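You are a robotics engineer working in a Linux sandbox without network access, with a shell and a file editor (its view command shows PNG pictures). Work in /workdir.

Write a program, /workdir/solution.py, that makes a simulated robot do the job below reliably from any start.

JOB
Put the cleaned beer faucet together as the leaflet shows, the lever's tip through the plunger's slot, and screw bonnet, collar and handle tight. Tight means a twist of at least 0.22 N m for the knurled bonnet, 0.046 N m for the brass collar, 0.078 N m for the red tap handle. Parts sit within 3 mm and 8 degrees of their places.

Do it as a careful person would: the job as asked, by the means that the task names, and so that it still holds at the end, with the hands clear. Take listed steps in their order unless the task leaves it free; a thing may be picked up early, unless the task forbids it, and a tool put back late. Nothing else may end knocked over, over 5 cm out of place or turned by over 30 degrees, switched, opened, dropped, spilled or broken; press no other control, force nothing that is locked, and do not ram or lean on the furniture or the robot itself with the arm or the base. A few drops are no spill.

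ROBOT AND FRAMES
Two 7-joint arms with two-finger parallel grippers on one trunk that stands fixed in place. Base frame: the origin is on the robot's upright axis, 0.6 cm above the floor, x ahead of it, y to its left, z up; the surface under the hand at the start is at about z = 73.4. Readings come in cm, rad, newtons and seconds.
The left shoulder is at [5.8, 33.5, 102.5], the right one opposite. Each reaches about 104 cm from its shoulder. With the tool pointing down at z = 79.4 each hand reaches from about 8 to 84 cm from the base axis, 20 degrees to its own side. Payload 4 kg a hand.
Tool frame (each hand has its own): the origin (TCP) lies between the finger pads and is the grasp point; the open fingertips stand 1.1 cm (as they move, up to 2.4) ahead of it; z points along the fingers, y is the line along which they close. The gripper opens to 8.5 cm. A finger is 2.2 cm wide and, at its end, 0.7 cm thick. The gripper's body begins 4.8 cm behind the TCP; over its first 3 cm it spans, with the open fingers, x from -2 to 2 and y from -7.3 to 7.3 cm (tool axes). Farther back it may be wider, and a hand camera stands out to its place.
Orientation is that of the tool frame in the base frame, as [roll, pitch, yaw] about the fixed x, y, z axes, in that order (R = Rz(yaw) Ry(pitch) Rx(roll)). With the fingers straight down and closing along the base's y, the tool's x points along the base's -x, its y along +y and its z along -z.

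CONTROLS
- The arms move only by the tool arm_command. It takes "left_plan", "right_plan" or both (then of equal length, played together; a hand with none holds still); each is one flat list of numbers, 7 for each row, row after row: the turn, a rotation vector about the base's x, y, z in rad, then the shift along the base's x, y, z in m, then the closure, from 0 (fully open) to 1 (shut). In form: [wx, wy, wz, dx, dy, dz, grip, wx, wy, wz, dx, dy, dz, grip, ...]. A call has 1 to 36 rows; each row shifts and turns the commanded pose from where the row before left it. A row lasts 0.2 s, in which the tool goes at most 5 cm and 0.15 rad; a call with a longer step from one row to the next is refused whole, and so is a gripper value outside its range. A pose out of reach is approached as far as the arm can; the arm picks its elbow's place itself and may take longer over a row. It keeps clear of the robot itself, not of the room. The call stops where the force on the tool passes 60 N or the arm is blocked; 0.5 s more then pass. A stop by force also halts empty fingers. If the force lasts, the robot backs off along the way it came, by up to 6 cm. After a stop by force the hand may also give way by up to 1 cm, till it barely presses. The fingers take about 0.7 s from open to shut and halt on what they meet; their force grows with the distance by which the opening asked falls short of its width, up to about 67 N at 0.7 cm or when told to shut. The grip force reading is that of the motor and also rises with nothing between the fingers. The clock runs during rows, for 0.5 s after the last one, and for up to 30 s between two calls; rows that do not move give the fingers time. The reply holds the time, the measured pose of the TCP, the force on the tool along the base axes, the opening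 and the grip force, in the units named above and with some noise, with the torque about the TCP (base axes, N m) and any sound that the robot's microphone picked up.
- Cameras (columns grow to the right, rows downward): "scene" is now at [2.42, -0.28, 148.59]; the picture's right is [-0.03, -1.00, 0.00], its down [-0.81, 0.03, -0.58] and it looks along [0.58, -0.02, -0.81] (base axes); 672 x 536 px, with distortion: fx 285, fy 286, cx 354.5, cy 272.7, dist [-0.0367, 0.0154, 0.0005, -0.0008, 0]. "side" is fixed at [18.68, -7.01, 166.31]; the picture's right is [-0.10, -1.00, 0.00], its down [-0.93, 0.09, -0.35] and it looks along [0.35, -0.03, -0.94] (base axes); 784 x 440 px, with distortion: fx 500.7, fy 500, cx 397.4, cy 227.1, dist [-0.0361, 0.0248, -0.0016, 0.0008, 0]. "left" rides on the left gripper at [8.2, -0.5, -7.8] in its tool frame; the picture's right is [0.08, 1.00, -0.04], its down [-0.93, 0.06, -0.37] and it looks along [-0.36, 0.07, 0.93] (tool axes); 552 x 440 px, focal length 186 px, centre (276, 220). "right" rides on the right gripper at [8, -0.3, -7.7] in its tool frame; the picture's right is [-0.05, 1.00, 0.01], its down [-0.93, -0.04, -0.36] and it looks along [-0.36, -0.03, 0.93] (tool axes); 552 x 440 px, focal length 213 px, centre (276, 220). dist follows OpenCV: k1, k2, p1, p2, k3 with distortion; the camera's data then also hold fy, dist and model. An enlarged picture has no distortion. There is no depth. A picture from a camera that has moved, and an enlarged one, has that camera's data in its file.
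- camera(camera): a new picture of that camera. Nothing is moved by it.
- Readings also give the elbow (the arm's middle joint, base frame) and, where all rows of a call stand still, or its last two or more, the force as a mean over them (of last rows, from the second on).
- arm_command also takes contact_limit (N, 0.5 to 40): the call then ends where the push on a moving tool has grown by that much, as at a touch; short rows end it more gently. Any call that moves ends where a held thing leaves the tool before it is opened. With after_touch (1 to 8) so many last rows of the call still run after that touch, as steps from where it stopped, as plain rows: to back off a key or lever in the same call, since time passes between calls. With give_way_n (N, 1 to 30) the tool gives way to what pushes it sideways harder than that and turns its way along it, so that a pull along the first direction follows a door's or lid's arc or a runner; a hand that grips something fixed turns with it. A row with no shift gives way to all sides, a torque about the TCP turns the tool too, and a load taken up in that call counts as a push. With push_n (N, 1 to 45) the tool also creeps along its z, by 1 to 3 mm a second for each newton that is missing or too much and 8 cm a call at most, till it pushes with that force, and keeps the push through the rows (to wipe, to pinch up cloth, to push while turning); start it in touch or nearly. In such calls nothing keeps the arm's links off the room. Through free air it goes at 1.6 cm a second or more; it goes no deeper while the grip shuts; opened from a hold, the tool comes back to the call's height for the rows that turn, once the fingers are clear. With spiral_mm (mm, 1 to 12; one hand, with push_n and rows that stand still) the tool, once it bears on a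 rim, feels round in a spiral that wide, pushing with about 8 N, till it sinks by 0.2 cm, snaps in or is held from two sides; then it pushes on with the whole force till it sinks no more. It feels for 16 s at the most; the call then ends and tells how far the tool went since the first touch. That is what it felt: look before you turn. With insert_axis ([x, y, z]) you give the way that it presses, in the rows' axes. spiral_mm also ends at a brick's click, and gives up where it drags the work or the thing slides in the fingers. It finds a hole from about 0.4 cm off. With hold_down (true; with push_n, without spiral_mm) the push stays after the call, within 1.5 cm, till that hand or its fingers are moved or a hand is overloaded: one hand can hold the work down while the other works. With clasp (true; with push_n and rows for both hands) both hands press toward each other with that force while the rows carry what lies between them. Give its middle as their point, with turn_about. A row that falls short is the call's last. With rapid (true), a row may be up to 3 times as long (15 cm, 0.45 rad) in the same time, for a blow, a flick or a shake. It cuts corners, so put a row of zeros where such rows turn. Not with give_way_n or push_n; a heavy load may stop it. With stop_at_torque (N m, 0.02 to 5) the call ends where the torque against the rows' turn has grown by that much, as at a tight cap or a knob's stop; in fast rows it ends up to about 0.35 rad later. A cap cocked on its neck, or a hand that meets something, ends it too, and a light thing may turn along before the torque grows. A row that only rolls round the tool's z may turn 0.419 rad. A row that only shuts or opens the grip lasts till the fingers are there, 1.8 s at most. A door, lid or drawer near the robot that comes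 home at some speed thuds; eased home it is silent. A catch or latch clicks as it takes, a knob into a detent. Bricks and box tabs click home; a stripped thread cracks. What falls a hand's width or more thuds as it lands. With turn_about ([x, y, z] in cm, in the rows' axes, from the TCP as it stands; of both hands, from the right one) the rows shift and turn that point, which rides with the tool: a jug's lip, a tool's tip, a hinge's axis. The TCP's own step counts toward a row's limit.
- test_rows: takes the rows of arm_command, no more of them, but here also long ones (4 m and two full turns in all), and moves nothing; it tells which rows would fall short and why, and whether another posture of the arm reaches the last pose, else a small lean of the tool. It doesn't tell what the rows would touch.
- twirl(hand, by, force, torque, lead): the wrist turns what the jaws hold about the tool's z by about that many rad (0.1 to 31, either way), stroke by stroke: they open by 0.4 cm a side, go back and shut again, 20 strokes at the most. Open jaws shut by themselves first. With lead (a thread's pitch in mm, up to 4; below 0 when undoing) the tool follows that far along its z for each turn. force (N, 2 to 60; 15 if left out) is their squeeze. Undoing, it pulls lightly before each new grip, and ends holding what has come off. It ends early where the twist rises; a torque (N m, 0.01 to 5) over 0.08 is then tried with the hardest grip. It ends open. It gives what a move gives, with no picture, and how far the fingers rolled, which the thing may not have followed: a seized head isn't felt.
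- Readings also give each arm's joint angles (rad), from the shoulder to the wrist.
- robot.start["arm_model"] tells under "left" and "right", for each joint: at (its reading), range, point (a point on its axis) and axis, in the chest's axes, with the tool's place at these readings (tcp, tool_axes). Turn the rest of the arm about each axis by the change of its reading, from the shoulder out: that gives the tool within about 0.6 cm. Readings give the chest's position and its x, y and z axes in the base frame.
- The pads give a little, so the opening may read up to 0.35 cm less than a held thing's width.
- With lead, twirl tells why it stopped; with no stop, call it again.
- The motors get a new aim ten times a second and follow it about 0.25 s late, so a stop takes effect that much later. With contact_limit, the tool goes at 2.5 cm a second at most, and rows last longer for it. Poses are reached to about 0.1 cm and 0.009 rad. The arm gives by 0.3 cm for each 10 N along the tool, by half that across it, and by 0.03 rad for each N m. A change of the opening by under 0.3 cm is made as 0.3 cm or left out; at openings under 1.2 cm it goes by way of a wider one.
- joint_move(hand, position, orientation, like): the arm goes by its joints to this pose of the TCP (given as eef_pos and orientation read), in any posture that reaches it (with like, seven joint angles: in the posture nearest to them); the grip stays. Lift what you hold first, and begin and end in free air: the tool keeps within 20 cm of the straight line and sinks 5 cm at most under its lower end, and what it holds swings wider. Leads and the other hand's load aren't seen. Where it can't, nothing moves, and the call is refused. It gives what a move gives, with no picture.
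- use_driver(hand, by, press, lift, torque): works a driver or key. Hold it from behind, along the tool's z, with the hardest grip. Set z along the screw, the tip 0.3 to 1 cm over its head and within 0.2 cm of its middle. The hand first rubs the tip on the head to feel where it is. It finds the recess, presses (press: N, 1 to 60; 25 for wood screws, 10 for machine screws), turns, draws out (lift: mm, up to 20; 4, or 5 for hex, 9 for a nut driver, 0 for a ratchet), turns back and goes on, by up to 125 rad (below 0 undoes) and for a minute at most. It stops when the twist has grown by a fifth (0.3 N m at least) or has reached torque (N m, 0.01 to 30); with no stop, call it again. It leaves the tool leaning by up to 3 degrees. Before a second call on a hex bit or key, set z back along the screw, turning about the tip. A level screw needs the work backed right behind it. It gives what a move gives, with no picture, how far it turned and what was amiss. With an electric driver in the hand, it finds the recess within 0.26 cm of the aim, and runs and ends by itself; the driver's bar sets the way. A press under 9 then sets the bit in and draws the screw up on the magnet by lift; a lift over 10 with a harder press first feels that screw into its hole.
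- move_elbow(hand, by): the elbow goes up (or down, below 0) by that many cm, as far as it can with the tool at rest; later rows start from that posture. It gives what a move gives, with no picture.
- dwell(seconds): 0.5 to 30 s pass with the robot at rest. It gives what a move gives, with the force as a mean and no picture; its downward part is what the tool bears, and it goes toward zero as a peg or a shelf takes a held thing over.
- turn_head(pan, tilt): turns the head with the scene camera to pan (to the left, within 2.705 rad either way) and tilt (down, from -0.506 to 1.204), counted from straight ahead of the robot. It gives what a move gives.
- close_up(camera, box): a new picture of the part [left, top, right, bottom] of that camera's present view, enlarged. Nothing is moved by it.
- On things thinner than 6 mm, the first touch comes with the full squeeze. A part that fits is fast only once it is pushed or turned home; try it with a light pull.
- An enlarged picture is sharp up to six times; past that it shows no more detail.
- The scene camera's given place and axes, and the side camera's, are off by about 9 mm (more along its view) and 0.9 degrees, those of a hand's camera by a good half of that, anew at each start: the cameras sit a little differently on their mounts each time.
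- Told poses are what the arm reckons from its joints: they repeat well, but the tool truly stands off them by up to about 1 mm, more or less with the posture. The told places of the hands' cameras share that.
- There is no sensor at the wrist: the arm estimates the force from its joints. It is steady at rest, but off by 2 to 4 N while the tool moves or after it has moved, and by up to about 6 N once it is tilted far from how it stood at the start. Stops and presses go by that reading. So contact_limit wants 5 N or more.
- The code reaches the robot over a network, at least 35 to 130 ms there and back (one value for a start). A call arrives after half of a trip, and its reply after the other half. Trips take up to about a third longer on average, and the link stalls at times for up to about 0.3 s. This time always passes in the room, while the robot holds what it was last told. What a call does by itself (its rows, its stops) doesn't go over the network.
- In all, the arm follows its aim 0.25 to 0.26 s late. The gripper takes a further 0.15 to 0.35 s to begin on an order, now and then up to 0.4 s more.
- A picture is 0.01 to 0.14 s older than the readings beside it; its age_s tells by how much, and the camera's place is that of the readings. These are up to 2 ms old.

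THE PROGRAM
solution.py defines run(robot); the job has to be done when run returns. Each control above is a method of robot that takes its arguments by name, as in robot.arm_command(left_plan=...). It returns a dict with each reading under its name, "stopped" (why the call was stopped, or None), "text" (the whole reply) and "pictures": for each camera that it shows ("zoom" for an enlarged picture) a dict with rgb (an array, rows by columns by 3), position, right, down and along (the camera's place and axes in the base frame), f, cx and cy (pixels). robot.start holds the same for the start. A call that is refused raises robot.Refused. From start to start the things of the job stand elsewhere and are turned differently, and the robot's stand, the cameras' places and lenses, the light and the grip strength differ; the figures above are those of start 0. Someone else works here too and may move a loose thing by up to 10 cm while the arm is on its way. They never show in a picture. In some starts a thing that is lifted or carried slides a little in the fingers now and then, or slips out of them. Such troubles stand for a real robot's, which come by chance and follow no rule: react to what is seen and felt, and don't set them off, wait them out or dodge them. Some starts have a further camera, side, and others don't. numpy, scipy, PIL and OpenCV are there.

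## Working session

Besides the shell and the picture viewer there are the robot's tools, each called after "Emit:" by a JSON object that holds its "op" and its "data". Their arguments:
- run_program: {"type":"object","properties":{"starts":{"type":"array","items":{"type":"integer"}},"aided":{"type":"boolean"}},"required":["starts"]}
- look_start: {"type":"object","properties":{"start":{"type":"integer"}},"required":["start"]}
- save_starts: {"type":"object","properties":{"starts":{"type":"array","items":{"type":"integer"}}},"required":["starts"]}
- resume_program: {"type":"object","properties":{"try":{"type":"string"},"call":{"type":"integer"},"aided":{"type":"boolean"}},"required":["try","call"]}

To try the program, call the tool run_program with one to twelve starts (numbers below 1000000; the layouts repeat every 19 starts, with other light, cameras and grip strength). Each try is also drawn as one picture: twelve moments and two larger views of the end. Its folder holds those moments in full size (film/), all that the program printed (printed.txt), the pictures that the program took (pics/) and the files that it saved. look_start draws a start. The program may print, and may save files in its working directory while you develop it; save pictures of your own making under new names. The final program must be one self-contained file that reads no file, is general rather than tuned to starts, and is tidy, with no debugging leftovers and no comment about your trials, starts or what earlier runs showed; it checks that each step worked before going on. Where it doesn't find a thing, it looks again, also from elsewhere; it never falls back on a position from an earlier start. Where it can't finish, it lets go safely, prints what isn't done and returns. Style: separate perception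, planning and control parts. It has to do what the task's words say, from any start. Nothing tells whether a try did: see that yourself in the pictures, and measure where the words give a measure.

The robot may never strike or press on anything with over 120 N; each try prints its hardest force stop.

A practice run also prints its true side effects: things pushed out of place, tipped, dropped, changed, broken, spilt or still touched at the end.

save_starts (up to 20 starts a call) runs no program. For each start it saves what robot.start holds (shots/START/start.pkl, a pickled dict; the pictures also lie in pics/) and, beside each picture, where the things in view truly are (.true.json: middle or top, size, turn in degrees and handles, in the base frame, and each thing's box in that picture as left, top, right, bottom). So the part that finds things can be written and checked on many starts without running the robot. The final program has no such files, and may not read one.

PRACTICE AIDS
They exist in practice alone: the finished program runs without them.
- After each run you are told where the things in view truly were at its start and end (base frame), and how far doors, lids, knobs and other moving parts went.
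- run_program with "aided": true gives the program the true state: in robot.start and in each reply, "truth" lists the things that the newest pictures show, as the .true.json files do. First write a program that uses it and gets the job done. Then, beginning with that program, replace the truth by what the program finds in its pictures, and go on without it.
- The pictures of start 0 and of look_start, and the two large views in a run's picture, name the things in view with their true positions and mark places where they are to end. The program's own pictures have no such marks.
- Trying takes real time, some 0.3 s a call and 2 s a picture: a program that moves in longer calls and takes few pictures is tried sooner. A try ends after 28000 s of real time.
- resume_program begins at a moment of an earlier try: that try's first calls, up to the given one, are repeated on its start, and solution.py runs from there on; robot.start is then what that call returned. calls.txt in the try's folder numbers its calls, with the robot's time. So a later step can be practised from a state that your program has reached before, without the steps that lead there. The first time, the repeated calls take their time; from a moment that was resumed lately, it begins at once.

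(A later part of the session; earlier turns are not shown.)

```bash
cd /workdir && cat src/e_fit.py src/f_search.py src/g_bench.py
```

```text
NARROW = 6, 4, 2.5, 1.5, 1.5  # how many pixels off an edge may be, from round to round
WIDE = 10, *NARROW


def adjust(sightings, count, spreads, play, screens=()):
    """Lay outlines on the pictures' edges.

    `sightings(state)` lists (body, view, camera error) for a state of `count` numbers that
    are each expected to lie within about one of zero. Each view may be off by `play` cm.
    Gives the best state and the share of the outlines that then lies on edges.
    """
    first = sightings(np.zeros(count))
    state = np.zeros(count + 2 * len(first))

    def placed(state):
        slips = play * state[count:].reshape(-1, 2)
        return [(body.moved(view.told_axes[:, :2] @ slip), view.mounted(error))
                for (body, view, error), slip in zip(sightings(state[:count]), slips)]

    for spread in spreads:
        traces = [Trace(body, view, int(2 * spread + 2), screens) for body, view in placed(state)]
        offsets, trust = np.hstack([trace.nearest_edges(spread) for trace in traces])
        if len(offsets) < 12:
            return state[:count], 0.0
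        slopes = np.column_stack([
            np.concatenate([trace.travel(*pair) for trace, pair in zip(traces, placed(state + nudge))])
            for nudge in 1e-3 * np.eye(len(state))]) / 1e-3
        step = np.zeros(len(state))
        for width in spread * np.array([1, 0.7, 0.5, 0.4, 0.4, 0.4]):
            weights = 0.1 * trust / (1 + ((offsets - slopes @ step) / width) ** 2) ** 2
            weights *= min(1, 4 / spread ** 2)
            normal = slopes.T @ (slopes * weights[:, None]) + np.eye(len(state))
            step = np.linalg.solve(normal, slopes.T @ (weights * offsets) - state)
        state += step
    return state[:count], float(np.mean(trust * (abs(offsets - slopes @ step) < 1.3)))


def fit(body, views, shift=0.3, spin=0.0, growth=0.0, screens=(), spreads=NARROW, play=0.02):
    """The body moved onto its outline in the views, by about the given shift, spin and growth."""
    def moved(state):
        return body.moved(state[:3] * shift, state[3:6] * spin, state[6] * growth)

    state, support = adjust(lambda state: [(moved(state), view, view.mount.error) for view in views],
                            7, spreads, play, screens)
    found = moved(state)
    found.support = support
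    return found


def weigh_anew(candidates, view, known):
    """Count only those edges for a candidate that the known bodies neither hide nor account for."""
    def places_and_bearings(trace):
        x, y = trace.normals.T
        return np.c_[trace.pixels / radius, x * x - y * y, 2 * x * y]

    radius = max(3.5, 0.13 / view.pixel_size(candidates[0].middle)) if candidates else 1
    accounted = KDTree(np.vstack([places_and_bearings(Trace(body, view, 1, known, gap=3)) for body in known]))
    for body in candidates:
        trace = Trace(body, view, 5, known)
        offsets, trust = trace.nearest_edges(1.5)
        own = accounted.query(places_and_bearings(trace))[0] > 1
        whole = len(body.outline(view.eye, trace.spacing)[0])
        body.support = float(trust[own & (abs(offsets) < 1.5)].sum() / max(own.sum(), whole / 2))


def calibrate(mount, pad_views):
    """Find how a hand camera sits from its pictures of the pads, given as (opening, view)."""
    def sightings(state):
        return [(Body([pad], Y * side * 0.02 * wider), view, mount.error + state[:6] * Mount.SPREAD)
                for (opening, view), wider in zip(pad_views, state[6:])
                for pad, side in zip(pads(opening), (-1, 1))]

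    pad_views = [(opening, view.from_tool()) for opening, view in pad_views]
    for _, view in pad_views:
        view.hand = None
    offsets = grid(0.08, (1.6, 1.6, 2.0))
    scores = sum(match(Body(pads(opening), np.zeros(3)), offsets, view, 0.08) for opening, view in pad_views)
    mount.error[:3] -= offsets[scores.argmax()] @ pad_views[0][1].told_axes
    state, support = adjust(sightings, 6 + len(pad_views), (6, 4, 3, 2, 1.5, 1.5), 0.002)
    mount.error += state[:6] * Mount.SPREAD
    return support


def register(view, seen, known):
    """Correct a camera's mount so that a body it has seen lies where it is known to be."""
    def sightings(state):
        return [(known, view, view.mount.error + 1.6 * state * Mount.SPREAD)]

    eye, axes = view.pose()
    miss = known.position - eye - (seen.position - eye) * known.scale / seen.scale
    swing = 0.6 * np.cross(known.position - eye, miss) / length(known.position - eye) ** 2
    view.mount.error += np.r_[(miss - np.cross(swing, known.position - eye)) @ axes, swing @ axes]
    state, _ = adjust(sightings, 6, NARROW, 0.002)
    view.mount.error += 1.6 * state * Mount.SPREAD


BEARINGS = 12


def edge_maps(view, shrink):
    """For each edge direction, a reduced picture of where such an edge is near."""
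    if shrink not in view.edge_maps:
        if 0 not in view.edge_maps:
            slope = (cv2.Scharr(view.tone, -1, 1, 0) + 1j * cv2.Scharr(view.tone, -1, 0, 1)) / 32
            doubled = (slope ** 2).sum(axis=2)
            doubled /= abs(doubled) + max(16 * view.grain ** 2, 0.03)
            view.edge_maps[0] = [np.float32(np.maximum((doubled * np.exp(-2j * angle)).real, 0) ** 3)
                                 for angle in np.arange(BEARINGS) * np.pi / BEARINGS]
        near = cv2.getStructuringElement(cv2.MORPH_ELLIPSE, (2 * int(0.7 * shrink) + 1,) * 2)
        maps = np.array([cv2.resize(cv2.dilate(cv2.blur(edges, (3, 3)), near), None, fx=1 / shrink,
                                    fy=1 / shrink, interpolation=cv2.INTER_AREA)
                         for edges in view.edge_maps[0]])
        view.edge_maps[shrink] = np.pad(maps - 0.5 * maps.mean(axis=0), ((0, 0), (1, 1), (1, 1)))
    return view.edge_maps[shrink]


def match(body, offsets, view, cell):
    """How well the body's outline lies on the view's edges, for each of the offsets."""
    points, tangents = body.outline(view.eye, body.extent / 14)
    shrink = max(1, round(cell / view.pixel_size(body.position)))
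    maps = edge_maps(view, shrink)
    along = view.project(body.at(points + 0.01 * tangents)) - view.project(body.at(points))
    bearing = np.round(np.arctan2(-along[:, 0], along[:, 1]) * BEARINGS / np.pi).astype(int) % BEARINGS
    eye, axes = view.pose()
    x, y, z = (np.float32(offsets @ axis)[:, None] + np.float32((body.at(points) - eye) @ axis)
               for axis in axes.T)
    zoom, centre = np.float32(view.f / shrink) / np.maximum(z, 1), (view.centre + 0.5) / shrink + 1
    columns = np.clip(x * zoom + np.float32(centre[0]), 0, maps.shape[2] - 1).astype(np.int32)
    rows = np.clip(y * zoom + np.float32(centre[1]), 0, maps.shape[1] - 1).astype(np.int32)
    weights = np.linalg.norm(along, axis=1)
    return maps[bearing, rows, columns] @ np.float32(weights / max(weights.sum(), 1e-6))


def grid(cell, reach):
    """Offsets `cell` apart, up to `reach` either way along x, y and z."""
    steps = [cell * np.arange(-round(r / cell), round(r / cell) + 1) for r in reach]
    return np.stack(np.meshgrid(*steps), axis=-1).reshape(-1, 3)


def best_distinct(bodies, count):
    kept = []
    for body in sorted(bodies, key=lambda body: -body.support):
        if len(kept) < count and not any(
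                length(body.position - other.position) < body.extent / 4
                and length(body.axes - other.axes) < 0.6 for other in kept):
            kept.append(body)
    return kept


def slide(guesses, views, cell, reach, ground, peaks=1):
    """Each guess shifted, by up to `reach` and along the ground, to where it matches the views best."""
    found = []
    for guess in guesses:
        offsets = grid(cell, reach)
        if ground:
            offsets[:, 2] += ground(guess.middle + offsets) - ground(guess.middle)
        scores = np.mean([match(guess, offsets, view, cell) for view in views], axis=0)
        for _ in range(peaks):
            best = scores.argmax()
            if scores[best] > -1:
                found.append(guess.moved(offsets[best]))
                found[-1].support = float(scores[best])
                scores[np.linalg.norm(offsets - offsets[best], axis=1) < guess.extent / 2] = -1
    return found


def search(guesses, views, cell, reach, spin=(0, 0, 0), growth=0.0, count=4, screens=(), ground=None):
    """The best few placings of the guesses, from coarse to fine, each fitted to its outline.

    `spin` is the turn from one guess to the next, and `growth` how far their size may be off.
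    """
    free, spin = np.sign(reach), np.array(spin, float)
    beam = best_distinct(slide(guesses, views, cell, reach, ground, max(3, 5 * count // len(guesses))), 5 * count)
    variants = [body.moved(spin=spin * share, growth=more) for body in beam
                for share in ((-1 / 3, 0, 1 / 3) if spin.any() else (0,)) for more in {-growth, 0, growth}]
    beam = best_distinct(slide(variants, views, cell / 2.5, 1.6 * cell * free, ground), count)
    first = max(cell / 2.5 / views[0].pixel_size(beam[0].position), 2)
    spreads = np.geomspace(first, 1.5, 4)
    return best_distinct([fit(body, views, cell * free, spin / 2, growth / 2, screens, spreads)
                          for body in beam], count)


# ======================================================================================
# Perception: the things on the table
# ======================================================================================

def best_of(bodies):
    return max(filter(None, bodies), key=lambda body: body.support, default=None)


def spot(solids, views, height, scale=1.0, growth=0.0, cell=0.55, turns=yaws(40), reach=(24, 32, 0)):
    """The best placing of a thing that stands at a known height anywhere in the views."""
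    found = []
    for view in views:
        middle = view.on_level(view.size / 2, height)
        guesses = [Body(solids, middle, axes, scale) for axes in turns]
        found += search(guesses, [view], cell, reach, Z * np.pi / 20, growth)
    return best_of(found)


def measure_faucet(rough, views):
    """Place and size of the faucet, from hand pictures taken some way apart."""
    guesses = [rough.moved(growth=more) for more in (-0.03, 0, 0.03)]
    found = search(guesses, views, 0.25, (4, 4, 2.5), 0.05 * Z, 0.012, count=2)[0]
    return fit(found, views, 0.3, 0.02 * Z, 0.02)


def changes(earlier, later, height):
    """The places at which two sets of the same views differ, the plainest first."""
    found, places = [], []
    for before, after in zip(earlier, later):
        difference = after.tone - before.tone * np.median(after.tone / before.tone, axis=(0, 1))
        difference = cv2.GaussianBlur(difference, (0, 0), 1.5) - cv2.GaussianBlur(difference, (0, 0), 12)
        energy = cv2.GaussianBlur((difference ** 2).sum(axis=2), (0, 0), 5)
        peaks = (energy == ndimage.maximum_filter(energy, 21)) & (energy > 6 * np.median(energy))
        found += zip(energy[peaks], after.on_level(np.argwhere(peaks)[:, ::-1], height))
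    for _, place in sorted(found, key=lambda change: -change[0]):
        if all(length(place - other) > 4 for other in places):
            places.append(place)
    return places


def lying(part):
    """The axes of a part that lies on its side, and the height of its foot."""
    profile = part.solids[0].profile
    sides = ConvexHull(np.vstack([profile, profile * [-1, 1]])).equations
    out, up, offset = max(sides[sides[:, 0] > 0.9], key=lambda side: side[1] * part.height / 2 + side[2])
    return turn(Y * np.arctan2(out, -up)), -offset


def postures(part):
    """The ways in which a part can rest on flat ground: for each, its turns and the foot's height."""
    axes, height = lying(part)
    if part is not PLUNGER:
        yield [np.eye(3)], 0
    if part not in WASHERS:
        yield [spin @ axes for spin in yaws(24)], height
    if part is BONNET:
        yield [UPSIDE_DOWN], part.height


class Bench:
    """What is known of the things on the table."""

    FOUND, PLAIN, SURE, CERTAIN = 0.37, 0.46, 0.55, 0.68  # shares of an outline that have to lie on edges
    ODD, USUAL = 0.88, 1.2  # how much that share counts for a part that leans, and for one in its holder

    def __init__(self, faucet):
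        self.faucet, self.scale = faucet, faucet.scale
        self.table = faucet.at(-Z * FAUCET_HEIGHT)[2]
        self.stands = {}     # the board, the plunger's rest and the leaflet
        self.parts = {}      # where each part was last, unless it is in a hand
        self.fitted = set()  # the parts that were seen in their seats

    def goal(self, part, along, spin=np.eye(3)):
        """A part on its way into the faucet."""
        axes = self.faucet.axes @ part.axes @ spin
        return Body(part.solids, self.faucet.position + axes[:, 2] * along * self.scale, axes, self.scale)

    def along(self, part, body):
        return self.goal(part, 0).local(body.position)[2]

    def engages(self, part, body):
        """Whether the part, placed so, is in the faucet or on its stem."""
        foot = self.goal(part, 0).local(body.position)
        return length(foot[:2]) < 0.7 and part.seat - 1.2 < foot[2] < part.mouth - 0.1

    def bodies(self, but=None):
        return [self.faucet, *(body for key, body in {**self.stands, **self.parts}.items() if key != but)]

    def ceiling(self):
        """A height that clears the faucet and all its parts."""
        return max(body.skin[:, 2].max() for body in self.bodies(but="leaflet")) + 1.5

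    def ground(self, points):
        """The height of the table, or of the plate that lies on it, at each of the points."""
        heights = np.full(np.shape(points)[:-1], self.table)
        for stand in filter(None, (self.faucet, self.stands.get("rest"), self.stands.get("board"))):
            corner = stand.solids[0].corners.max(axis=0)
            heights = np.where((abs(stand.local(points)) < corner)[..., :2].all(axis=-1),
                               stand.at(corner)[2], heights)
        return heights

    # ---- stands

    def find_stands(self, views, wide_view):
        board = spot(LOADED_BOARD, views, self.table, self.scale, cell=0.7)
        rest = spot(LOADED_REST, views, self.table, self.scale, cell=0.4)
        if rest.support < self.SURE:
            rest = best_of([rest, spot(REST, views, self.table, self.scale, cell=0.4)])
        facing = [axes for axes in yaws(40) if axes[0, 1] > 0.7]
        leaflet = spot(LEAFLET, [wide_view], self.table, 1.0, 0.04, 1.6, facing, (36, 48, 0))
        for name, solids, body in (("board", BOARD, board), ("rest", REST, rest), ("leaflet", LEAFLET, leaflet)):
            show(name, body)  # DEV
            if body.support > self.FOUND:
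                self.stands[name] = Body(solids, body.position, body.axes, body.scale)

    def follow_board(self, view):
        """Fit the board anew; tells whether it is still about where it was."""
        board = search([self.stands["board"]], [view], 0.25, (1.2, 1.2, 0), 0.05 * Z, count=1,
                       screens=self.bodies(but="board"))[0]
        show("board", board)  # DEV
        if board.support > self.FOUND:
            self.stands["board"] = board
        return board.support > self.FOUND

    def follow_faucet(self, views):
        """Fit the faucet anew, so that the errors of this arm's posture drop out."""
        faucet = fit(self.faucet, views, 0.2, 0.01 * Z, screens=self.bodies()[1:], spreads=WIDE)
        show("faucet", faucet)  # DEV
        if faucet.support > self.FOUND:
            for part in self.fitted:
                self.parts[part] = self.parts[part].seen_from(self.faucet).riding(faucet)
            self.faucet = faucet

    # ---- loose parts

    def _likeliest(self, part, candidates, view):
        """The candidate that best has both the part's outline and its colour, if any does."""
        others = self.bodies(but=part)
        for body in candidates:
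            colours = view.colours(body, others)
            likeness = np.mean(part.looks(*colours.T)) if len(colours) else 0
            body.detail = body.support, likeness, np.median(colours, axis=0) if len(colours) else 0  # DEV
            body.support *= min(1, likeness / 0.4)
        for body in sorted(candidates, key=lambda body: -body.support)[:2]: show(part.name, body)  # DEV
        return best_of(body for body in candidates if body.support > self.FOUND)

    def _around(self, part, guess, view, reach):
        upright = abs(guess.axis[2]) > 0.9
        return search([guess], [view], 0.16, (reach, reach, 0), Z * (0 if upright else 0.25), count=3,
                      screens=self.bodies(but=part))

    def _grounded(self, body, view):
        """The body moved along the line of sight until it just touches the ground."""
        sight = unit(body.middle - view.eye)
        skins = body.skin + np.arange(-2, 2, 0.04)[:, None, None] * sight
        clear = (skins[..., 2] > self.ground(skins) - 0.02).all(axis=1)
        return body.moved(skins[clear.argmin() - 1, 0] - body.skin[0])

    def _propped(self, part, seen, view):
        """Placings of a part that is seen about there, if it leans on something."""
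        guesses = [self._grounded(seen.swung(seen.axes @ lean, seen.middle), view)
                   for lean in grid(0.13, (0.52, 0.52, 0))]
        found, screens = [], self.bodies(but=part)
        for guess in best_distinct(slide(guesses, [view], 0.12, (0.8, 0.8, 0), None), 3):
            guess = fit(guess, [view], (0.2, 0.2, 0), 0.08, screens=screens)
            found.append(fit(self._grounded(guess, view), [view], (0.2, 0.2, 0), 0.03, screens=screens))
        return found

    def _has_room(self, part, body):
        return all(other.contains(body.skin + 0.1 * Z).mean() < 0.03 for other in self.bodies(but=part))

    def track(self, part, view, reach):
        """The part, if it is within `reach` of where it was and rests in much the same way."""
        found, others = self._around(part, self.parts[part], view, reach), self.bodies(but=part)
        leaning = [fit(found[0], [view], 0.3, 0.1 * (X + Y), screens=others, spreads=WIDE)]
        if not self.engages(part, self.parts[part]):
            if found[0].support < self.SURE:
                leaning += [body for body in self._propped(part, found[0], view) if self._has_room(part, body)]
            weigh_anew(found + leaning, view, others)
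        for body in leaning:
            body.support *= self.ODD
        return self._likeliest(part, found + leaning, view)

    def find(self, part, view, near, reach):
        """The part, if it rests in any way within `reach` of the given point."""
        at_home, loose, stand, others = [], [], self.stands.get(part.stand), self.bodies(but=part)
        for holder in part.holders if stand else ():
            for spin in yaws(2 if part is PLUNGER else 1):
                guess = Body(part.solids, stand.at(spin @ holder), stand.axes @ spin @ part.axes, self.scale)
                if view.shows(view.project(guess.middle)):
                    at_home += self._around(part, guess, view, 0.4)
        for turns, height in postures(part):
            foot = level(near) + Z * (self.ground(near) + height * self.scale)
            guesses = [Body(part.solids, foot - level(axes @ part.solids[0].middle) * self.scale, axes, self.scale)
                       for axes in turns]
            loose += search(guesses, [view], 0.2, (reach, reach, 0), Z * (len(turns) > 1) * np.pi / 12,
                            count=6, screens=others, ground=self.ground)
        propped = [best_of(self._propped(part, body, view)) for body in best_distinct(loose, 4)]
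        found = [body for body in loose + propped if self._has_room(part, body)]
        taken = [body.middle for other, body in self.parts.items() if other is not part]
        found = [body for body in found + at_home if all(length(body.middle - middle) > 1 for middle in taken)]
        weigh_anew(found, view, others)
        for body in at_home + propped:
            body.support *= self.USUAL if body in at_home else self.ODD
        return self._likeliest(part, found, view)

    def find_parts(self, stand, view, reach):
        """Find the parts that belong on a stand: the tall ones and the plain ones first."""
        for least in (self.CERTAIN, self.FOUND):
            for part in (HANDLE, BONNET, LEVER, BLUE_WASHER, BLACK_WASHER, COLLAR, PLUNGER):
                if part.stand == stand and part not in self.parts:
                    found = self.find(part, view, self.stands[stand].position, reach)
                    if found and found.support > least:
                        self.parts[part] = found

    def follow_parts(self, wanted, view):
        """Check on a part and its neighbours, any of which may have been moved."""
        near, board = self.parts[wanted].middle, self.stands.get("board")
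        if board and length(level(board.position - near)) < 9 and not self.follow_board(view):
            raise Setback("the board isn't where it was")
        for part, last in self.parts.items():
            if part not in self.fitted and length(level(last.middle - near)) < 7:
                found = self.track(part, view, 1.2)
                if not found or found.support < self.SURE:
                    found = best_of([found, self.find(part, view, last.middle, 11)])
                if not found and part is wanted:
                    raise Setback(f"the {part.name} isn't where it was")
                self.parts[part] = found or last

    def pinpoint(self, part, view):
        """Place the part from a close picture."""
        found = self.track(part, view, 0.8)
        if not found:
            raise Setback(f"the {part.name} isn't where it was")
        if part is PLUNGER and not self.engages(part, found):
            found = slot_turned(found, view, 0.25)
        self.parts[part] = found

    # ---- parts on the faucet

    def stem_top(self, views):
        """The top of the lever, which may lean in the neck."""
        upright = Body(STEM, self.faucet.at(Z * BALL_MIDDLE), self.faucet.axes, self.scale)
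        screens = self.bodies(but=LEVER)
        leaning = [upright.moved(spin=spin) for spin in grid(0.04, (0.2, 0.2, 0))]
        likeliest = max(leaning, key=lambda stem: sum(match(stem, np.zeros((1, 3)), view, 0.1) for view in views))
        stem, other = (fit(guess, views, 0.015, 0.03, screens=screens) for guess in (upright, likeliest))
        show("stem", stem); show("stem", other)  # DEV
        return (other if other.support > stem.support + 0.1 else stem).at(Z * (STEM_TOP - BALL_MIDDLE))

    def _leaning_levers(self, spin, view):
        """Placings of a lever that stands askew in the neck."""
        guesses = [self.goal(LEVER, LEVER.seat + 0.7, spin).swung(lean, self.faucet.at(Z * NECK_TOP))
                   for lean in grid(0.07, (0.35, 0.35, 0))]
        return [fit(guess, [view], (0.08, 0.08, 0.2), 0.05 * (X + Y), screens=self.bodies(but=LEVER))
                for guess in best_distinct(slide(guesses, [view], 0.1, (0.1, 0.1, 0.7), None), 3)]

    def review(self, part, view, felt_home):
        """Look for the part on the faucet; gives how far along its way in it sits, or None.

        A part that no hand has felt to go home has to be seen more plainly, and if it is keyed,
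        it doesn't count as fitted.
        """
        self.follow_faucet([view])
        last, screens = self.parts[part], self.bodies(but=part)
        spin = turn(Z * heading(last.seen_from(self.goal(part, 0)).axes[:, 0]))
        alongs = np.arange((part.tight or part.seat) - 0.2, part.mouth, 0.05)
        origin = self.goal(part, part.seat, spin)
        scores = match(origin, np.outer(alongs - part.seat, origin.axis) * self.scale, view, 0.08)
        peaks = np.argsort(np.where(scores == ndimage.maximum_filter(scores, 7), -scores, 1))[:3]
        guesses = [self.goal(part, along, spin) for along in (*alongs[peaks], part.seat, part.tight or part.seat)]
        found = [fit(guess, [view], 0.04, 0.02, screens=screens) for guess in guesses]
        if part is LEVER and not felt_home:
            found += self._leaning_levers(spin, view)
            weigh_anew(found, view, screens)
        body = self._likeliest(part, found, view)
        self.fitted.discard(part)
        if not body or (body.support < self.PLAIN and not felt_home):
            return None
        self.parts[part], along = body, self.along(part, body)
        note("along", part.name, along)  # DEV
        if along < part.seat + part.leeway and (felt_home or not part.keyed):
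            self.fitted.add(part)
        return along


def in_hand(part, held, view):
    """How the part lies in the fingers now; it may have slid or swung between the pads."""
    view = view.from_tool()
    swung = [held.swung(Y * angle, held.at(Z * part.hold)) for angle in np.linspace(-0.6, 0.6, 13)]
    slid = search(swung, [view], 0.1, (1.2, 0, 1.8), 0.1 * Y, count=2)
    nudged = slide([held], [view], 0.04, (0.25, 0, 0.25), None)
    same, *others = (fit(body, [view], (0.06, 0.04, 0.06), (0.01, 0.02, 0.01), spreads=WIDE)
                     for body in (held, *nudged, *slid))
    other = best_of(others)
    show("held was", held); show("held same", same); show("held other", other)  # DEV
    found = other if other.support > same.support + 0.06 else same
    return slot_turned(found, view, 0.08) if part is PLUNGER else found


def slot_turned(plunger, view, least):
    """The plunger, rolled to where its slot breaks the shank's even sheen, if that is over `least`."""
    def tones(start, end):
        points = [[(SHANK_RADIUS * np.cos(angle), SHANK_RADIUS * np.sin(angle), z) for angle in angles]
                  for z in np.linspace(start, end, 12)]
        return view.sample(view.tone, view.project(plunger.at(points)))

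    angles = heading(plunger.local(view.eye)) + np.linspace(-1.25, 1.25, 72)
    within = tones(SLOT_START + 0.1, SLOT_END - 0.1)
    beside = tones(SLOT_START - 0.4, SLOT_START - 0.1), tones(SLOT_END + 0.1, SLOT_END + 0.4)
    oddness = np.minimum(*(np.linalg.norm(within - side.mean(axis=0), axis=2) for side in beside))
    oddness = np.log(oddness.mean(axis=0) + 4 * view.grain)
    rolls = np.radians(np.arange(-90, 90, 2))
    gaps = abs(SHANK_RADIUS * np.sin(angles - rolls[:, None])) < SLOT_WIDTH / 2
    likeness = np.corrcoef(oddness, gaps)[0, 1:]
    roll = rolls[likeness.argmax()]
    note("roll", np.degrees(roll), likeness.max())  # DEV
    return plunger.moved(spin=plunger.axis * roll) if abs(roll) > least else plunger
```

```bash
cd /workdir && cat src/h_plan.py src/k_arm.py
```

```text
# ======================================================================================
# Planning
# ======================================================================================

UPPER_ARM, FOREARM, WRIST_TO_TCP, REACH = 42.1, 31.4, 30.95, 72.3
SPARE = 1.0  # how much wider than a part the jaws open
LIFT = 4.2   # how far the hand rises to be clear of a part


def carrier(held, body):
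    """The pose of the hand that brings a held body to the given place."""
    axes = body.axes @ held.axes.T
    return pose(body.position - axes @ held.position, axes)


def wrist(arm, hand):
    return hand.position - WRIST_TO_TCP * hand.axis - arm.shoulder


def reaches(arm, hand):
    return length(wrist(arm, hand)) < REACH + 0.3


def within_reach(arm, hand):
    """The pose, leaned outward as far as the arm needs to get there."""
    for _ in range(60):
        if reaches(arm, hand):
            break
        hand = hand.moved(spin=0.015 * unit(np.cross(hand.axis, hand.position - arm.shoulder)))
    return hand


def backed_off(hand, by=LIFT):
    """The pose raised in the plane of the pads, so that they slide past what lies between them."""
    closing = hand.axes[:, 1]
    return pose(hand.position + by * unit(Z - closing * closing[2]), hand.axes)


def strain(arm, hand):
    """How awkward a pose is for the arm; infinite if its joints can't do it."""
    way, lean = wrist(arm, hand), np.arccos(np.clip(-hand.axis[2], -1, 1))
    span = length(way)
    if not 32 < span < REACH or lean > 1:
        return np.inf
    way = way / span
    dip = np.arccos((span ** 2 + FOREARM ** 2 - UPPER_ARM ** 2) / (2 * span * FOREARM))
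    forearm = (way * np.cos(dip) - unit(Z - way * way[2]) * np.sin(dip)) @ hand.axes
    bend, roll = np.arccos(forearm[2]), arm.sign * heading(-forearm) % (2 * np.pi)
    elbow_ahead = (span * way - FOREARM * hand.axes @ forearm) @ unit(level(way))
    margin = min(bend - 0.42, 1.98 - bend, roll - 0.35, 5.25 - roll, (elbow_ahead - 3) / 30, (REACH - span) / 6)
    if margin < 0:
        return np.inf
    return 2 * lean + 0.04 * (roll - 2) ** 2 + 0.08 * max(span - 69, 0) + 12 * max(0.1 - margin, 0)


class Surroundings:
    """The things that a hand has to keep clear of."""

    def __init__(self, bench, but=None):
        self.bench, self.bodies = bench, bench.bodies(but)
        skins = [skin for body in self.bodies for skin in body.skins]
        self.points = np.vstack(skins)
        self.firsts = np.cumsum([0] + [len(skin) for skin in skins[:-1]])

    def crowding(self, hand, opening, finger_room=0.9):
        """How cramped a pose is; infinite if the hand would touch something."""
        solids = gripper(round(opening, 1))
        fingers, bulk = pads(round(opening, 1)) + solids[2:4], solids[4:] + [HAND_CAMERA]
        if min(hand.at(solid.corners)[:, 2].min() for solid in bulk) < self.bench.table + 0.8:
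            return np.inf
        points = hand.local(self.points)
        gaps = np.ones(len(points))
        for group, margin in ((fingers, finger_room), (bulk, 3.0)):
            for solid in group:
                near = ((points - solid.middle) ** 2).sum(axis=1) < (solid.radius + margin) ** 2
                gaps[near] = np.minimum(gaps[near], solid.gaps(points[near]) / margin)
        gaps = np.minimum.reduceat(gaps, self.firsts)
        return np.inf if gaps.min() < 0.04 else float(np.sum((1 - gaps) ** 2))

    def blocks(self, hand, opening):
        """Whether something is in the way of a hand that comes down to the pose."""
        way = [backed_off(hand, LIFT / 2), *(backed_off(hand).moved(Z * rise) for rise in range(0, 12, 2))]
        return any(self.crowding(hand, opening) == np.inf for hand in way)

    def blindness(self, hand, point):
        """A cost for a pose from above which the hand's camera can't see the point."""
        eye = hand.at(HAND_CAMERA.corners.max(axis=0) * [0.85, 0, 1]) + 3 * Z
        return 0.7 * any(body.hides(point[None], eye)[0] for body in self.bodies)


@dataclass
class Grasp:
    hand: Body    # the tool's pose
    hold: float   # where along the part the pads close
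    width: float  # between the pads, once they have closed
    low: bool     # whether the ground keeps the fingers from going as deep as they should
    cost: float


@lru_cache(maxsize=64)
def fingertips(*openings):
    return np.vstack([pad.corners for opening in openings for pad in pads(round(opening, 1))])


def thickness(held):
    """How far apart the pads are when they hold a body so."""
    x, y, z = held.skin.T
    return min(2 * abs(y[(abs(x) < 1.05) & (z < 2.4)]).max(initial=0), 8.0)


def held_lengthwise(held):
    return abs(held.axis[2]) > 0.88


def hand_at(part, body, hold, axes, width):
    """The pose in which the pads close on a point of the part's axis."""
    return pose(body.at(Z * hold) + axes[:, 2] * (part.depth * body.scale - fingertip_reach(width)), axes)


def proper_holds(part, body):
    """The holds with which a part is best put on: place along it, the tool's axes, width."""
    if part is PLUNGER:
        spins, pitches = yaws(90), np.arange(-110, -69, 10)
    elif abs(body.axis[2]) > 0.9:
        spins, pitches = yaws(24), np.arange(-24, 25, 4)
    else:
        spins, pitches = [turn(Z * heading(body.axes[2])) @ spin for spin in yaws(2)], np.arange(-55, 56, 5)
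    for pitch in turn(np.outer(np.radians(pitches), Y)):
        for spin in spins:
            yield part.hold, body.axes @ spin @ pitch @ DOWN, part.width * body.scale


def makeshift_holds(part, body):
    """Other holds, with which a part can at least be lifted out of an awkward place."""
    solid, bearing = part.solids[0], heading(body.axis)
    if abs(body.axis[2]) > 0.9:
        holds = [(part.hold, yaw) for yaw in np.arange(24) * np.pi / 12]
    else:
        holds = [(hold, bearing + flip) for hold in np.arange(solid.bottom + 0.5, part.height) for flip in (0, np.pi)]
        holds += [(part.height / 2, bearing + side * np.pi / 2) for side in (-1, 1)]
    for hold, yaw in holds:
        for pitch in np.radians(np.arange(-54, 55, 9)):
            axes = pointing_down(yaw) @ turn(Y * pitch)
            yield hold, axes, thickness(body.seen_from(hand_at(part, body, hold, axes, part.width)))


def grasps(part, body, holds, bench):
    """The holds as grasps, with the fingertips raised off the ground and shifted where that helps."""
    for hold, axes, width in holds(part, body):
        if axes[2, 2] > -0.55 or width + SPARE > 8.5:
            continue
        target, tips = body.at(Z * hold), fingertips(round(width, 1), round(width + SPARE, 1))
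        height = target[2] - bench.ground(target)
        for shift in (0, -0.4, 0.4, -0.8, 0.8) if height < 0.8 or holds is makeshift_holds else (0,):
            hand = pose(hand_at(part, body, hold, axes, width).position + shift * unit(level(axes[:, 0])), axes)
            rise = max((bench.ground(hand.at(tips)) + 0.12 - hand.at(tips)[:, 2]).max(), 0)
            hand.position[2] += rise
            cover = -pads(0)[1].gaps(hand.local(target) * [1, 0, 1] + 0.32 * Y)
            if cover > min(0.1, height - 0.17) and (rise < 0.15 or abs(axes[2, 1]) < 0.04):
                cost = 0.4 * abs(shift) + 0.05 * abs(hold - part.height / 2) - 2 * (cover - 0.33)
                yield Grasp(hand, hold, width, rise > 0, cost)


def following(grasp, planned, body):
    """The grasp's pose, shifted and turned about the vertical to where the part now is."""
    before, after = planned.at(Z * grasp.hold), body.at(Z * grasp.hold)
    yaw = wrapped(heading(body.axis) - heading(planned.axis)) * (abs(body.axis[2]) < 0.7)
    return grasp.hand.swung(Z * yaw, before).moved(after - before)


def release_point(part, held):
    """How far in a part is carried; one with fingertips beyond its foot slides the last bit."""
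    return part.seat + max(0.08 - held.local(fingertips(part.width))[:, 2].min(), 0)


def seats(part, held, bench):
    """The places on the faucet that a held part can be put in."""
    if part is PLUNGER:  # only with its nose toward the hand's camera
        spins = [spin @ turn(Z * roll) for spin in yaws(2) for roll in (0, -0.16, 0.16) if held.axis[0] < 0]
    else:
        spins = yaws(24)
    return [bench.goal(part, release_point(part, held), spin) for spin in spins]


def free_spot(bench, part):
    """The point of the table before the faucet that is farthest from all other things."""
    points = bench.faucet.at(-Z * FAUCET_HEIGHT) - 5 * X + grid(2, (4, 16, 0))
    gaps = [np.linalg.norm(level(points - body.middle), axis=1) - body.extent
            for body in bench.bodies(but=part) if body.solids is not LEAFLET]
    return points[np.min(gaps, axis=0).argmax()]


def standing_room(part, held, bench):
    """Places on the table where a part can stand."""
    foot = free_spot(bench, part)
    return [Body(part.solids, foot, spin, bench.scale) for spin in yaws(24) if not part.keyed]


def room_on_rest(part, held, bench):
    """The ways in which the plunger can lie on its rest."""
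    rest = bench.stands.get(part.stand)
    return [Body(part.solids, rest.at(way @ NOSE_ON_REST), rest.axes @ way @ part.axes @ spin, bench.scale)
            for way in yaws(2) for spin in yaws(24) if part is PLUNGER and rest]


def lying_room(part, held, bench):
    """Places on the table where a part can be laid, so that a hand gets at either end."""
    axes, height = lying(part)
    middle = free_spot(bench, part) + Z * height * bench.scale
    across = [bench.faucet.axes @ spin @ axes for spin in yaws(1 if part is PLUNGER else 2) if part not in WASHERS]
    places = [Body(part.solids, middle - level(axes[:, 2]) * part.height / 2, axes @ spin, bench.scale)
              for axes in across for spin in yaws(48)]
    return [place for place in places if abs(carrier(held, place).axes[2, 1]) < 0.1]


def upside_down_room(part, held, bench):
    """Places on the table for a bonnet that can't be turned over where it lies."""
    foot = free_spot(bench, part) + Z * part.height * bench.scale
    return [Body(part.solids, foot, spin @ UPSIDE_DOWN, bench.scale) for spin in yaws(24) if part is BONNET]


ON_FAUCET, ON_TABLE = (seats,), (standing_room, room_on_rest, lying_room, upside_down_room)


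def skew(part, held, place, bench):
    """How far the plunger's slot, or the lever's blade, is turned from the way it has to go."""
    if part is PLUNGER:
        return abs(wrapped(heading(place.axes[2]), np.pi))
    if part is LEVER and held_lengthwise(held):
        return abs(wrapped(heading(place.seen_from(bench.faucet).axes[:, 0]), np.pi))
    return 0.0


def best_place(arm, part, held, places, surroundings, bound=np.inf):
    """The cost and the place at which a held part is best let go of, if under the bound."""
    options = []
    for place in places:
        hand, askew = carrier(held, place), 4 * skew(part, held, place, surroundings.bench)
        cost = strain(arm, hand)
        if cost + askew < bound:
            back = place.axis * (part.mouth + part.stand_off - part.seat) * place.scale
            options.append((askew + max(cost, strain(arm, pose(hand.position + back, hand.axes))), place, hand))
    best = bound, None
    for cost, place, hand in sorted(options, key=lambda option: option[0]):
        if cost >= best[0]:
            break
        cost += surroundings.crowding(hand.moved(0.5 * place.axis), thickness(held) + SPARE) / 4
        if cost < best[0]:
            best = cost, place
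    return best


def plan_placing(arm, part, held, bench, kinds):
    """The best place for a held part, of the first kind that the arm can get to; or None."""
    surroundings = Surroundings(bench, but=part)
    places = (best_place(arm, part, held, kind(part, held, bench), surroundings)[1] for kind in kinds)
    return next(filter(None, places), None)


def plan_pick(arms, part, bench, failed):
    """The arm and the grasp that best take a part to the faucet, or else to a handier place.

    Grasps from the same side as one of the failed ones count as worse.
    """
    body, surroundings = bench.parts[part], Surroundings(bench, but=part)

    @lru_cache
    def options(holds):
        found = [(grasp.cost + max(strain(arm, grasp.hand), strain(arm, backed_off(grasp.hand)))
                  + 0.4 * sum(grasp.hand.axes[:, 0] @ hand.axes[:, 0] > 0.8 for hand in failed), arm, grasp)
                 for grasp in grasps(part, body, holds, bench) for arm in arms]
        return sorted(found, key=lambda option: option[0])

    @lru_cache(maxsize=None)
    def hindrance(hand, width):
        cost = surroundings.crowding(hand, width + SPARE)
        if cost == np.inf or surroundings.blocks(hand, width + SPARE):
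            return np.inf
        return cost + surroundings.blindness(hand, body.at(Z * part.hold))

    for holds, kind in ((proper_holds, seats), *((makeshift_holds, kind) for kind in ON_FAUCET + ON_TABLE)):
        best = np.inf, None, None
        for cost, arm, grasp in options(holds):
            if cost >= best[0]:
                break
            cost += hindrance(grasp.hand, grasp.width)
            if cost < best[0]:
                held = body.seen_from(grasp.hand)
                more, place = best_place(arm, part, held, kind(part, held, bench), surroundings, best[0] - cost)
                if place:
                    best = cost + more, arm, grasp
        if best[1]:
            note("plan", part.name, kind.__name__, best[0], best[1].side, best[1]._split(best[2].hand, 2.7), holds.__name__, best[2].width)  # DEV
            return best[1:]
    raise Setback(f"there is no way to take the {part.name}")


def twirling_pose(part, bench, along, spin):
    body = bench.goal(part, along, spin)
    return hand_at(part, body, part.hold, body.axes @ DOWN, part.width * bench.scale)


def plan_twirl(arms, part, bench):
    """The arm, and its turn about the stem, with which a part is best screwed down."""
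    def cost(option):
        arm, spin = option
        hand = twirling_pose(part, bench, part.seat + 1, spin)
        return strain(arm, hand) + 0.005 * length(hand.position - arm.position)

    best = min(((arm, spin) for arm in arms for spin in yaws(24)), key=cost)
    if cost(best) == np.inf:
        raise Setback(f"no hand reaches the {part.name} from above")
    return best


def plan_look(arms, point, bench):
    """The arm and the pose with which a hand hovers over a point; None if there is no room."""
    arm = min(arms, key=lambda arm: length(point - arm.shoulder))
    hand = overhead(arm, pose(point, pointing_down(1.6 * arm.sign)), bench.ceiling())
    return (arm, hand) if Surroundings(bench).crowding(hand, 4.0) < 1 else None


def overhead(arm, hand, ceiling):
    """The pose raised until the hand clears the ceiling."""
    points = np.vstack([solid.corners for solid in (*gripper(round(arm.opening, 1)), HAND_CAMERA)])
    return within_reach(arm, hand.moved(Z * max(ceiling - hand.at(points)[:, 2].min(), 0)))


def low_way(way, height, load, arm, bench):
    """A level way, raised early enough for hand and load to pass all things and to end at the height."""
    surroundings = Surroundings(bench)
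    things = KDTree(surroundings.points)
    rises, rise = [], 0.0
    for hand in way:
        while rise < 30 and (things.query(load.riding(hand).skin + Z * rise)[0].min() < 2
                             or surroundings.crowding(hand.moved(Z * rise), arm.width, 2.0) > 0):
            rise += 0.5
        rises.append(rise)
    rises.append(max(rise, height - way[-1].position[2]))
    return [within_reach(arm, hand.moved(Z * rise)) for hand, *both in zip(way, rises, rises[1:])
            for rise in sorted(set(both))]


# ======================================================================================
# Control: the arms and the cameras
# ======================================================================================

def lens_of(picture):
    return picture["f"], np.array([picture["cx"], picture["cy"]]), np.array(np.shape(picture["rgb"])[1::-1])


def zoom_box(lens, seen, span):
    """The part of a camera's view that holds `span` cm round a point given in its axes."""
    f, centre, size = lens
    middle = centre + f * seen[:2] / seen[2]
    zoom = np.clip(size[1] * seen[2] ** 2 / (2 * span * f * length(seen)), 1.05, 6)
    half = size / zoom / 2
    middle = np.clip(middle, half, size - half)
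    return [float(v) for v in (*(middle - half), *(middle + half))]


class Head:
    """The scene camera on the head."""

    def __init__(self, robot):
        self.robot, self.mount, self.picture = robot, Mount(), None

    def turn(self, pan):
        self.robot.turn_head(pan=pan, tilt=0.9)
        self.picture = self.robot.camera(camera="scene")["pictures"]["scene"]

    def look(self, point, span):
        """An enlarged picture that shows at least `span` cm round the point."""
        eye, axes = View(self.picture, Mount()).pose()
        box = zoom_box(lens_of(self.picture), (point - eye) @ axes, span)
        picture = self.robot.close_up(camera="scene", box=box)["pictures"]["zoom"]
        view = View(picture, self.mount)
        keep(None, view, picture)  # DEV
        return view


class Arm:
    """One arm with its gripper and its camera."""

    OPEN = 8.5
    EASY_POSTURE = [-0.6, 0.35, 0.0, 1.65, 0.0, 1.15, 1.55]
    STEP = 0.1  # the arm takes up its aim in steps of this length

    def __init__(self, robot, side):
        self.robot, self.side = robot, side
        self.sign = 1 if side == "left" else -1
        self.shoulder = np.array(robot.start["chest position"]) + [5.8, 33.5 * self.sign, 0]
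        self.mount, self.camera_seats = Mount(), []
        self._read(robot.start)
        self.aim, self.opening = self.pose, min(self.width, self.OPEN)
        picture = robot.start["pictures"].get(side) or robot.camera(camera=side)["pictures"][side]
        self.lens = lens_of(picture)
        self._view(picture)

    # ---- readings

    @property
    def pose(self):
        return pose(self.position, self.axes)

    @property
    def holds(self):
        """Whether something keeps the jaws from closing as far as they were told."""
        return self.width > self.opening + 0.2

    @property
    def parked(self):
        return self.position[1] * self.sign > 56 and self.position[2] > 98

    def _read(self, reply):
        def reading(name):
            return np.array(reply[f"{self.side}_{name}"], float)

        self.position, self.width = reading("eef_pos"), float(reading("width"))
        self.axes = Rotation.from_euler("xyz", reading("orientation")).as_matrix()
        self.force = reading("mean force" if f"{self.side}_mean force" in reply else "force")
        self.joints = reading("joint angles")

    def _call(self, control, **arguments):
        try:
            reply = control(**arguments)
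        except self.robot.Refused as why:
            raise Setback(f"the robot refused: {why}") from None
        self._read(reply)
        trace(self, reply, arguments)  # DEV
        return reply

    # ---- camera

    def _view(self, picture):
        view = View(picture, self.mount)
        self.camera_seats.append(self.axes.T @ np.c_[view.told_axes, view.told_position - self.position])
        seat = np.median(self.camera_seats, axis=0)
        self.camera = pose(seat[:, 3], Rotation.from_matrix(seat[:, :3]).as_matrix())
        hand = carrier(self.camera, pose(view.told_position, view.told_axes))
        view.hand = Body(gripper(round(self.width, 1)), hand.position, hand.axes)
        keep(self, view, picture)  # DEV
        return view

    def look(self, point, span):
        """An enlarged picture that shows at least `span` cm round the point."""
        seen = (self.camera.riding(self).local(point) - self.mount.error[:3]) @ turn(self.mount.error[3:])
        reply = self.robot.close_up(camera=self.side, box=zoom_box(self.lens, seen, span))
        return self._view(reply["pictures"]["zoom"])

    def look_at(self, body):
        """An enlarged picture of a whole body."""
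        eye, sights = self.camera.riding(self).position, body.skin
        middle = unit(unit(sights - eye).min(axis=0) + unit(sights - eye).max(axis=0))
        return self.look(eye + 10 * middle, 0.9 + 10 * np.linalg.norm(unit(sights - eye) - middle, axis=1).max())

    # ---- moves

    def _split(self, hand, roll):
        """An orientation as a lean off the vertical and a yaw, with the wrist rolled about so far."""
        lean = turn_between(-Z, hand.axis)
        about = heading(wrist(self, hand)) + self.sign * roll
        return np.r_[turn_vector(lean), about + wrapped(heading(-(lean.T @ hand.axes)[:, 0]) - about)]

    def way_to(self, *stations, step=1.5):
        """Poses, a row apart, from the aim through the stations, never past the wrist's end stop."""
        way, start = [self.aim], self._split(self.aim, np.pi - self.joints[6])
        for station in stations:
            end, shift = self._split(station, 2.7), station.position - way[-1].position
            if abs(wrapped(end[3] - start[3])) < 0.2 and length(level(shift)) < 8:
                end[3] = start[3] + wrapped(end[3] - start[3])
            swing = length((end - start)[:3]) + abs(end[3] - start[3])
            count = int(np.ceil(max(length(shift) / step, swing / 0.14, 1) - 1e-6))
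            way += [pose(position, turn(angles[:3]) @ pointing_down(angles[3])) for position, angles in
                    zip(np.linspace(way[-1].position, station.position, count + 1)[1:],
                        np.linspace(start, end, count + 1)[1:])]
            start = end
        return way

    def play(self, stations=(), step=4.0, rest=1, **options):
        """Go through the stations and stand still for some rows; tells why it stopped early, if so."""
        way = self.way_to(*stations, step=step)
        rows = [np.r_[turn_vector(after.axes @ before.axes.T), (after.position - before.position) / 100]
                for before, after in zip(way, way[1:])] + [np.zeros(6)] * rest
        closure = np.clip(1 - self.opening / self.OPEN, 0, 1)
        for first in range(0, len(rows), 36):
            plan = [float(v) for row in rows[first:first + 36] for v in (*row, closure)]
            stopped = self._call(self.robot.arm_command, **{f"{self.side}_plan": plan}, **options)["stopped"]
            if stopped:
                self.aim = self.pose
                return stopped
        self.aim = stations[-1] if stations else self.aim
        return None

    def go(self, *stations, step=4.0, **options):
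        """Go through stations in free air."""
        for route in (stations, stations[-1:]):
            stopped = self.play(route, step, **options)
            if stopped:
                raise Setback(stopped)
            miss = self.aim.seen_from(self)
            if length(miss.position) < 0.3 and length(turn_vector(miss.axes)) < 0.04:
                return
            self.aim = self.pose
        raise Setback(f"the {self.side} hand fell short of its goal")

    def park(self):
        """Go aside, out of the way of the other arm and out of the head's sight, elbow up."""
        aside = pose([40, 58 * self.sign, 100], pointing_down(2.2 * self.sign))
        if abs(self.joints - self.EASY_POSTURE)[[2, 4]].max() < 0.8 and self.joints[1] > 0:
            self.go(aside)
            return
        for station in (None, aside, pose([32, 36 * self.sign, 104], aside.axes)):
            if station:
                self.play([station])
            try:
                self._call(self.robot.joint_move, hand=self.side, position=aside.position.tolist(),
                           orientation=Rotation.from_matrix(aside.axes).as_euler("xyz").tolist(),
                           like=self.EASY_POSTURE)
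                return
            except Setback:
                continue
            finally:
                self.aim = self.pose
        self.go(aside)

    def settle(self, point, target):
        """Bring a point that rides with the tool as close to its target as the arm's steps allow."""
        for _ in range(4):
            miss = target - self.pose.at(point)
            if abs(miss).max() < 0.6 * self.STEP:
                return
            slack = np.clip(self.aim.position - self.position, -0.7 * self.STEP, 0.7 * self.STEP)
            self.aim = pose(self.position + slack, self.aim.axes)
            steps = np.where(abs(miss) < 0.6 * self.STEP, 0, np.round(miss / self.STEP))
            self.go(pose(self.position + self.STEP * steps, self.aim.axes))

    def feel_in(self, direction):
        """Press lightly and feel round until the held part sinks in."""
        self.play(rest=3, push_n=8, spiral_mm=3, insert_axis=[float(v) for v in direction])
        self.aim = self.pose

    def touch_down(self):
        """Go on until the fingertips bear lightly on the ground."""
        self.play(rest=4, push_n=4)
        self.aim = pose(self.position, self.aim.axes)

    def jaws(self, opening, on_ground=False):
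        self.opening = opening
        if on_ground:
            self.touch_down()
        else:
            self.play(rest=3)

    def twirl(self, by, torque):
        """Screw what lies between the jaws; gives how far they rolled and whether the torque was met."""
        reply = self._call(self.robot.twirl, hand=self.side, by=by, force=15, torque=torque,
                           lead=float(np.copysign(1.5, by)))
        self.aim, self.opening = self.pose, self.width
        why = reply["stopped"] or ""
        slipped = re.search(r"at about ([\d.]+) N m", why)
        met = float(slipped[1]) > 0.7 * torque if slipped else "torque asked" in why
        return abs(reply.get("fingers rolled", 0)), met
```

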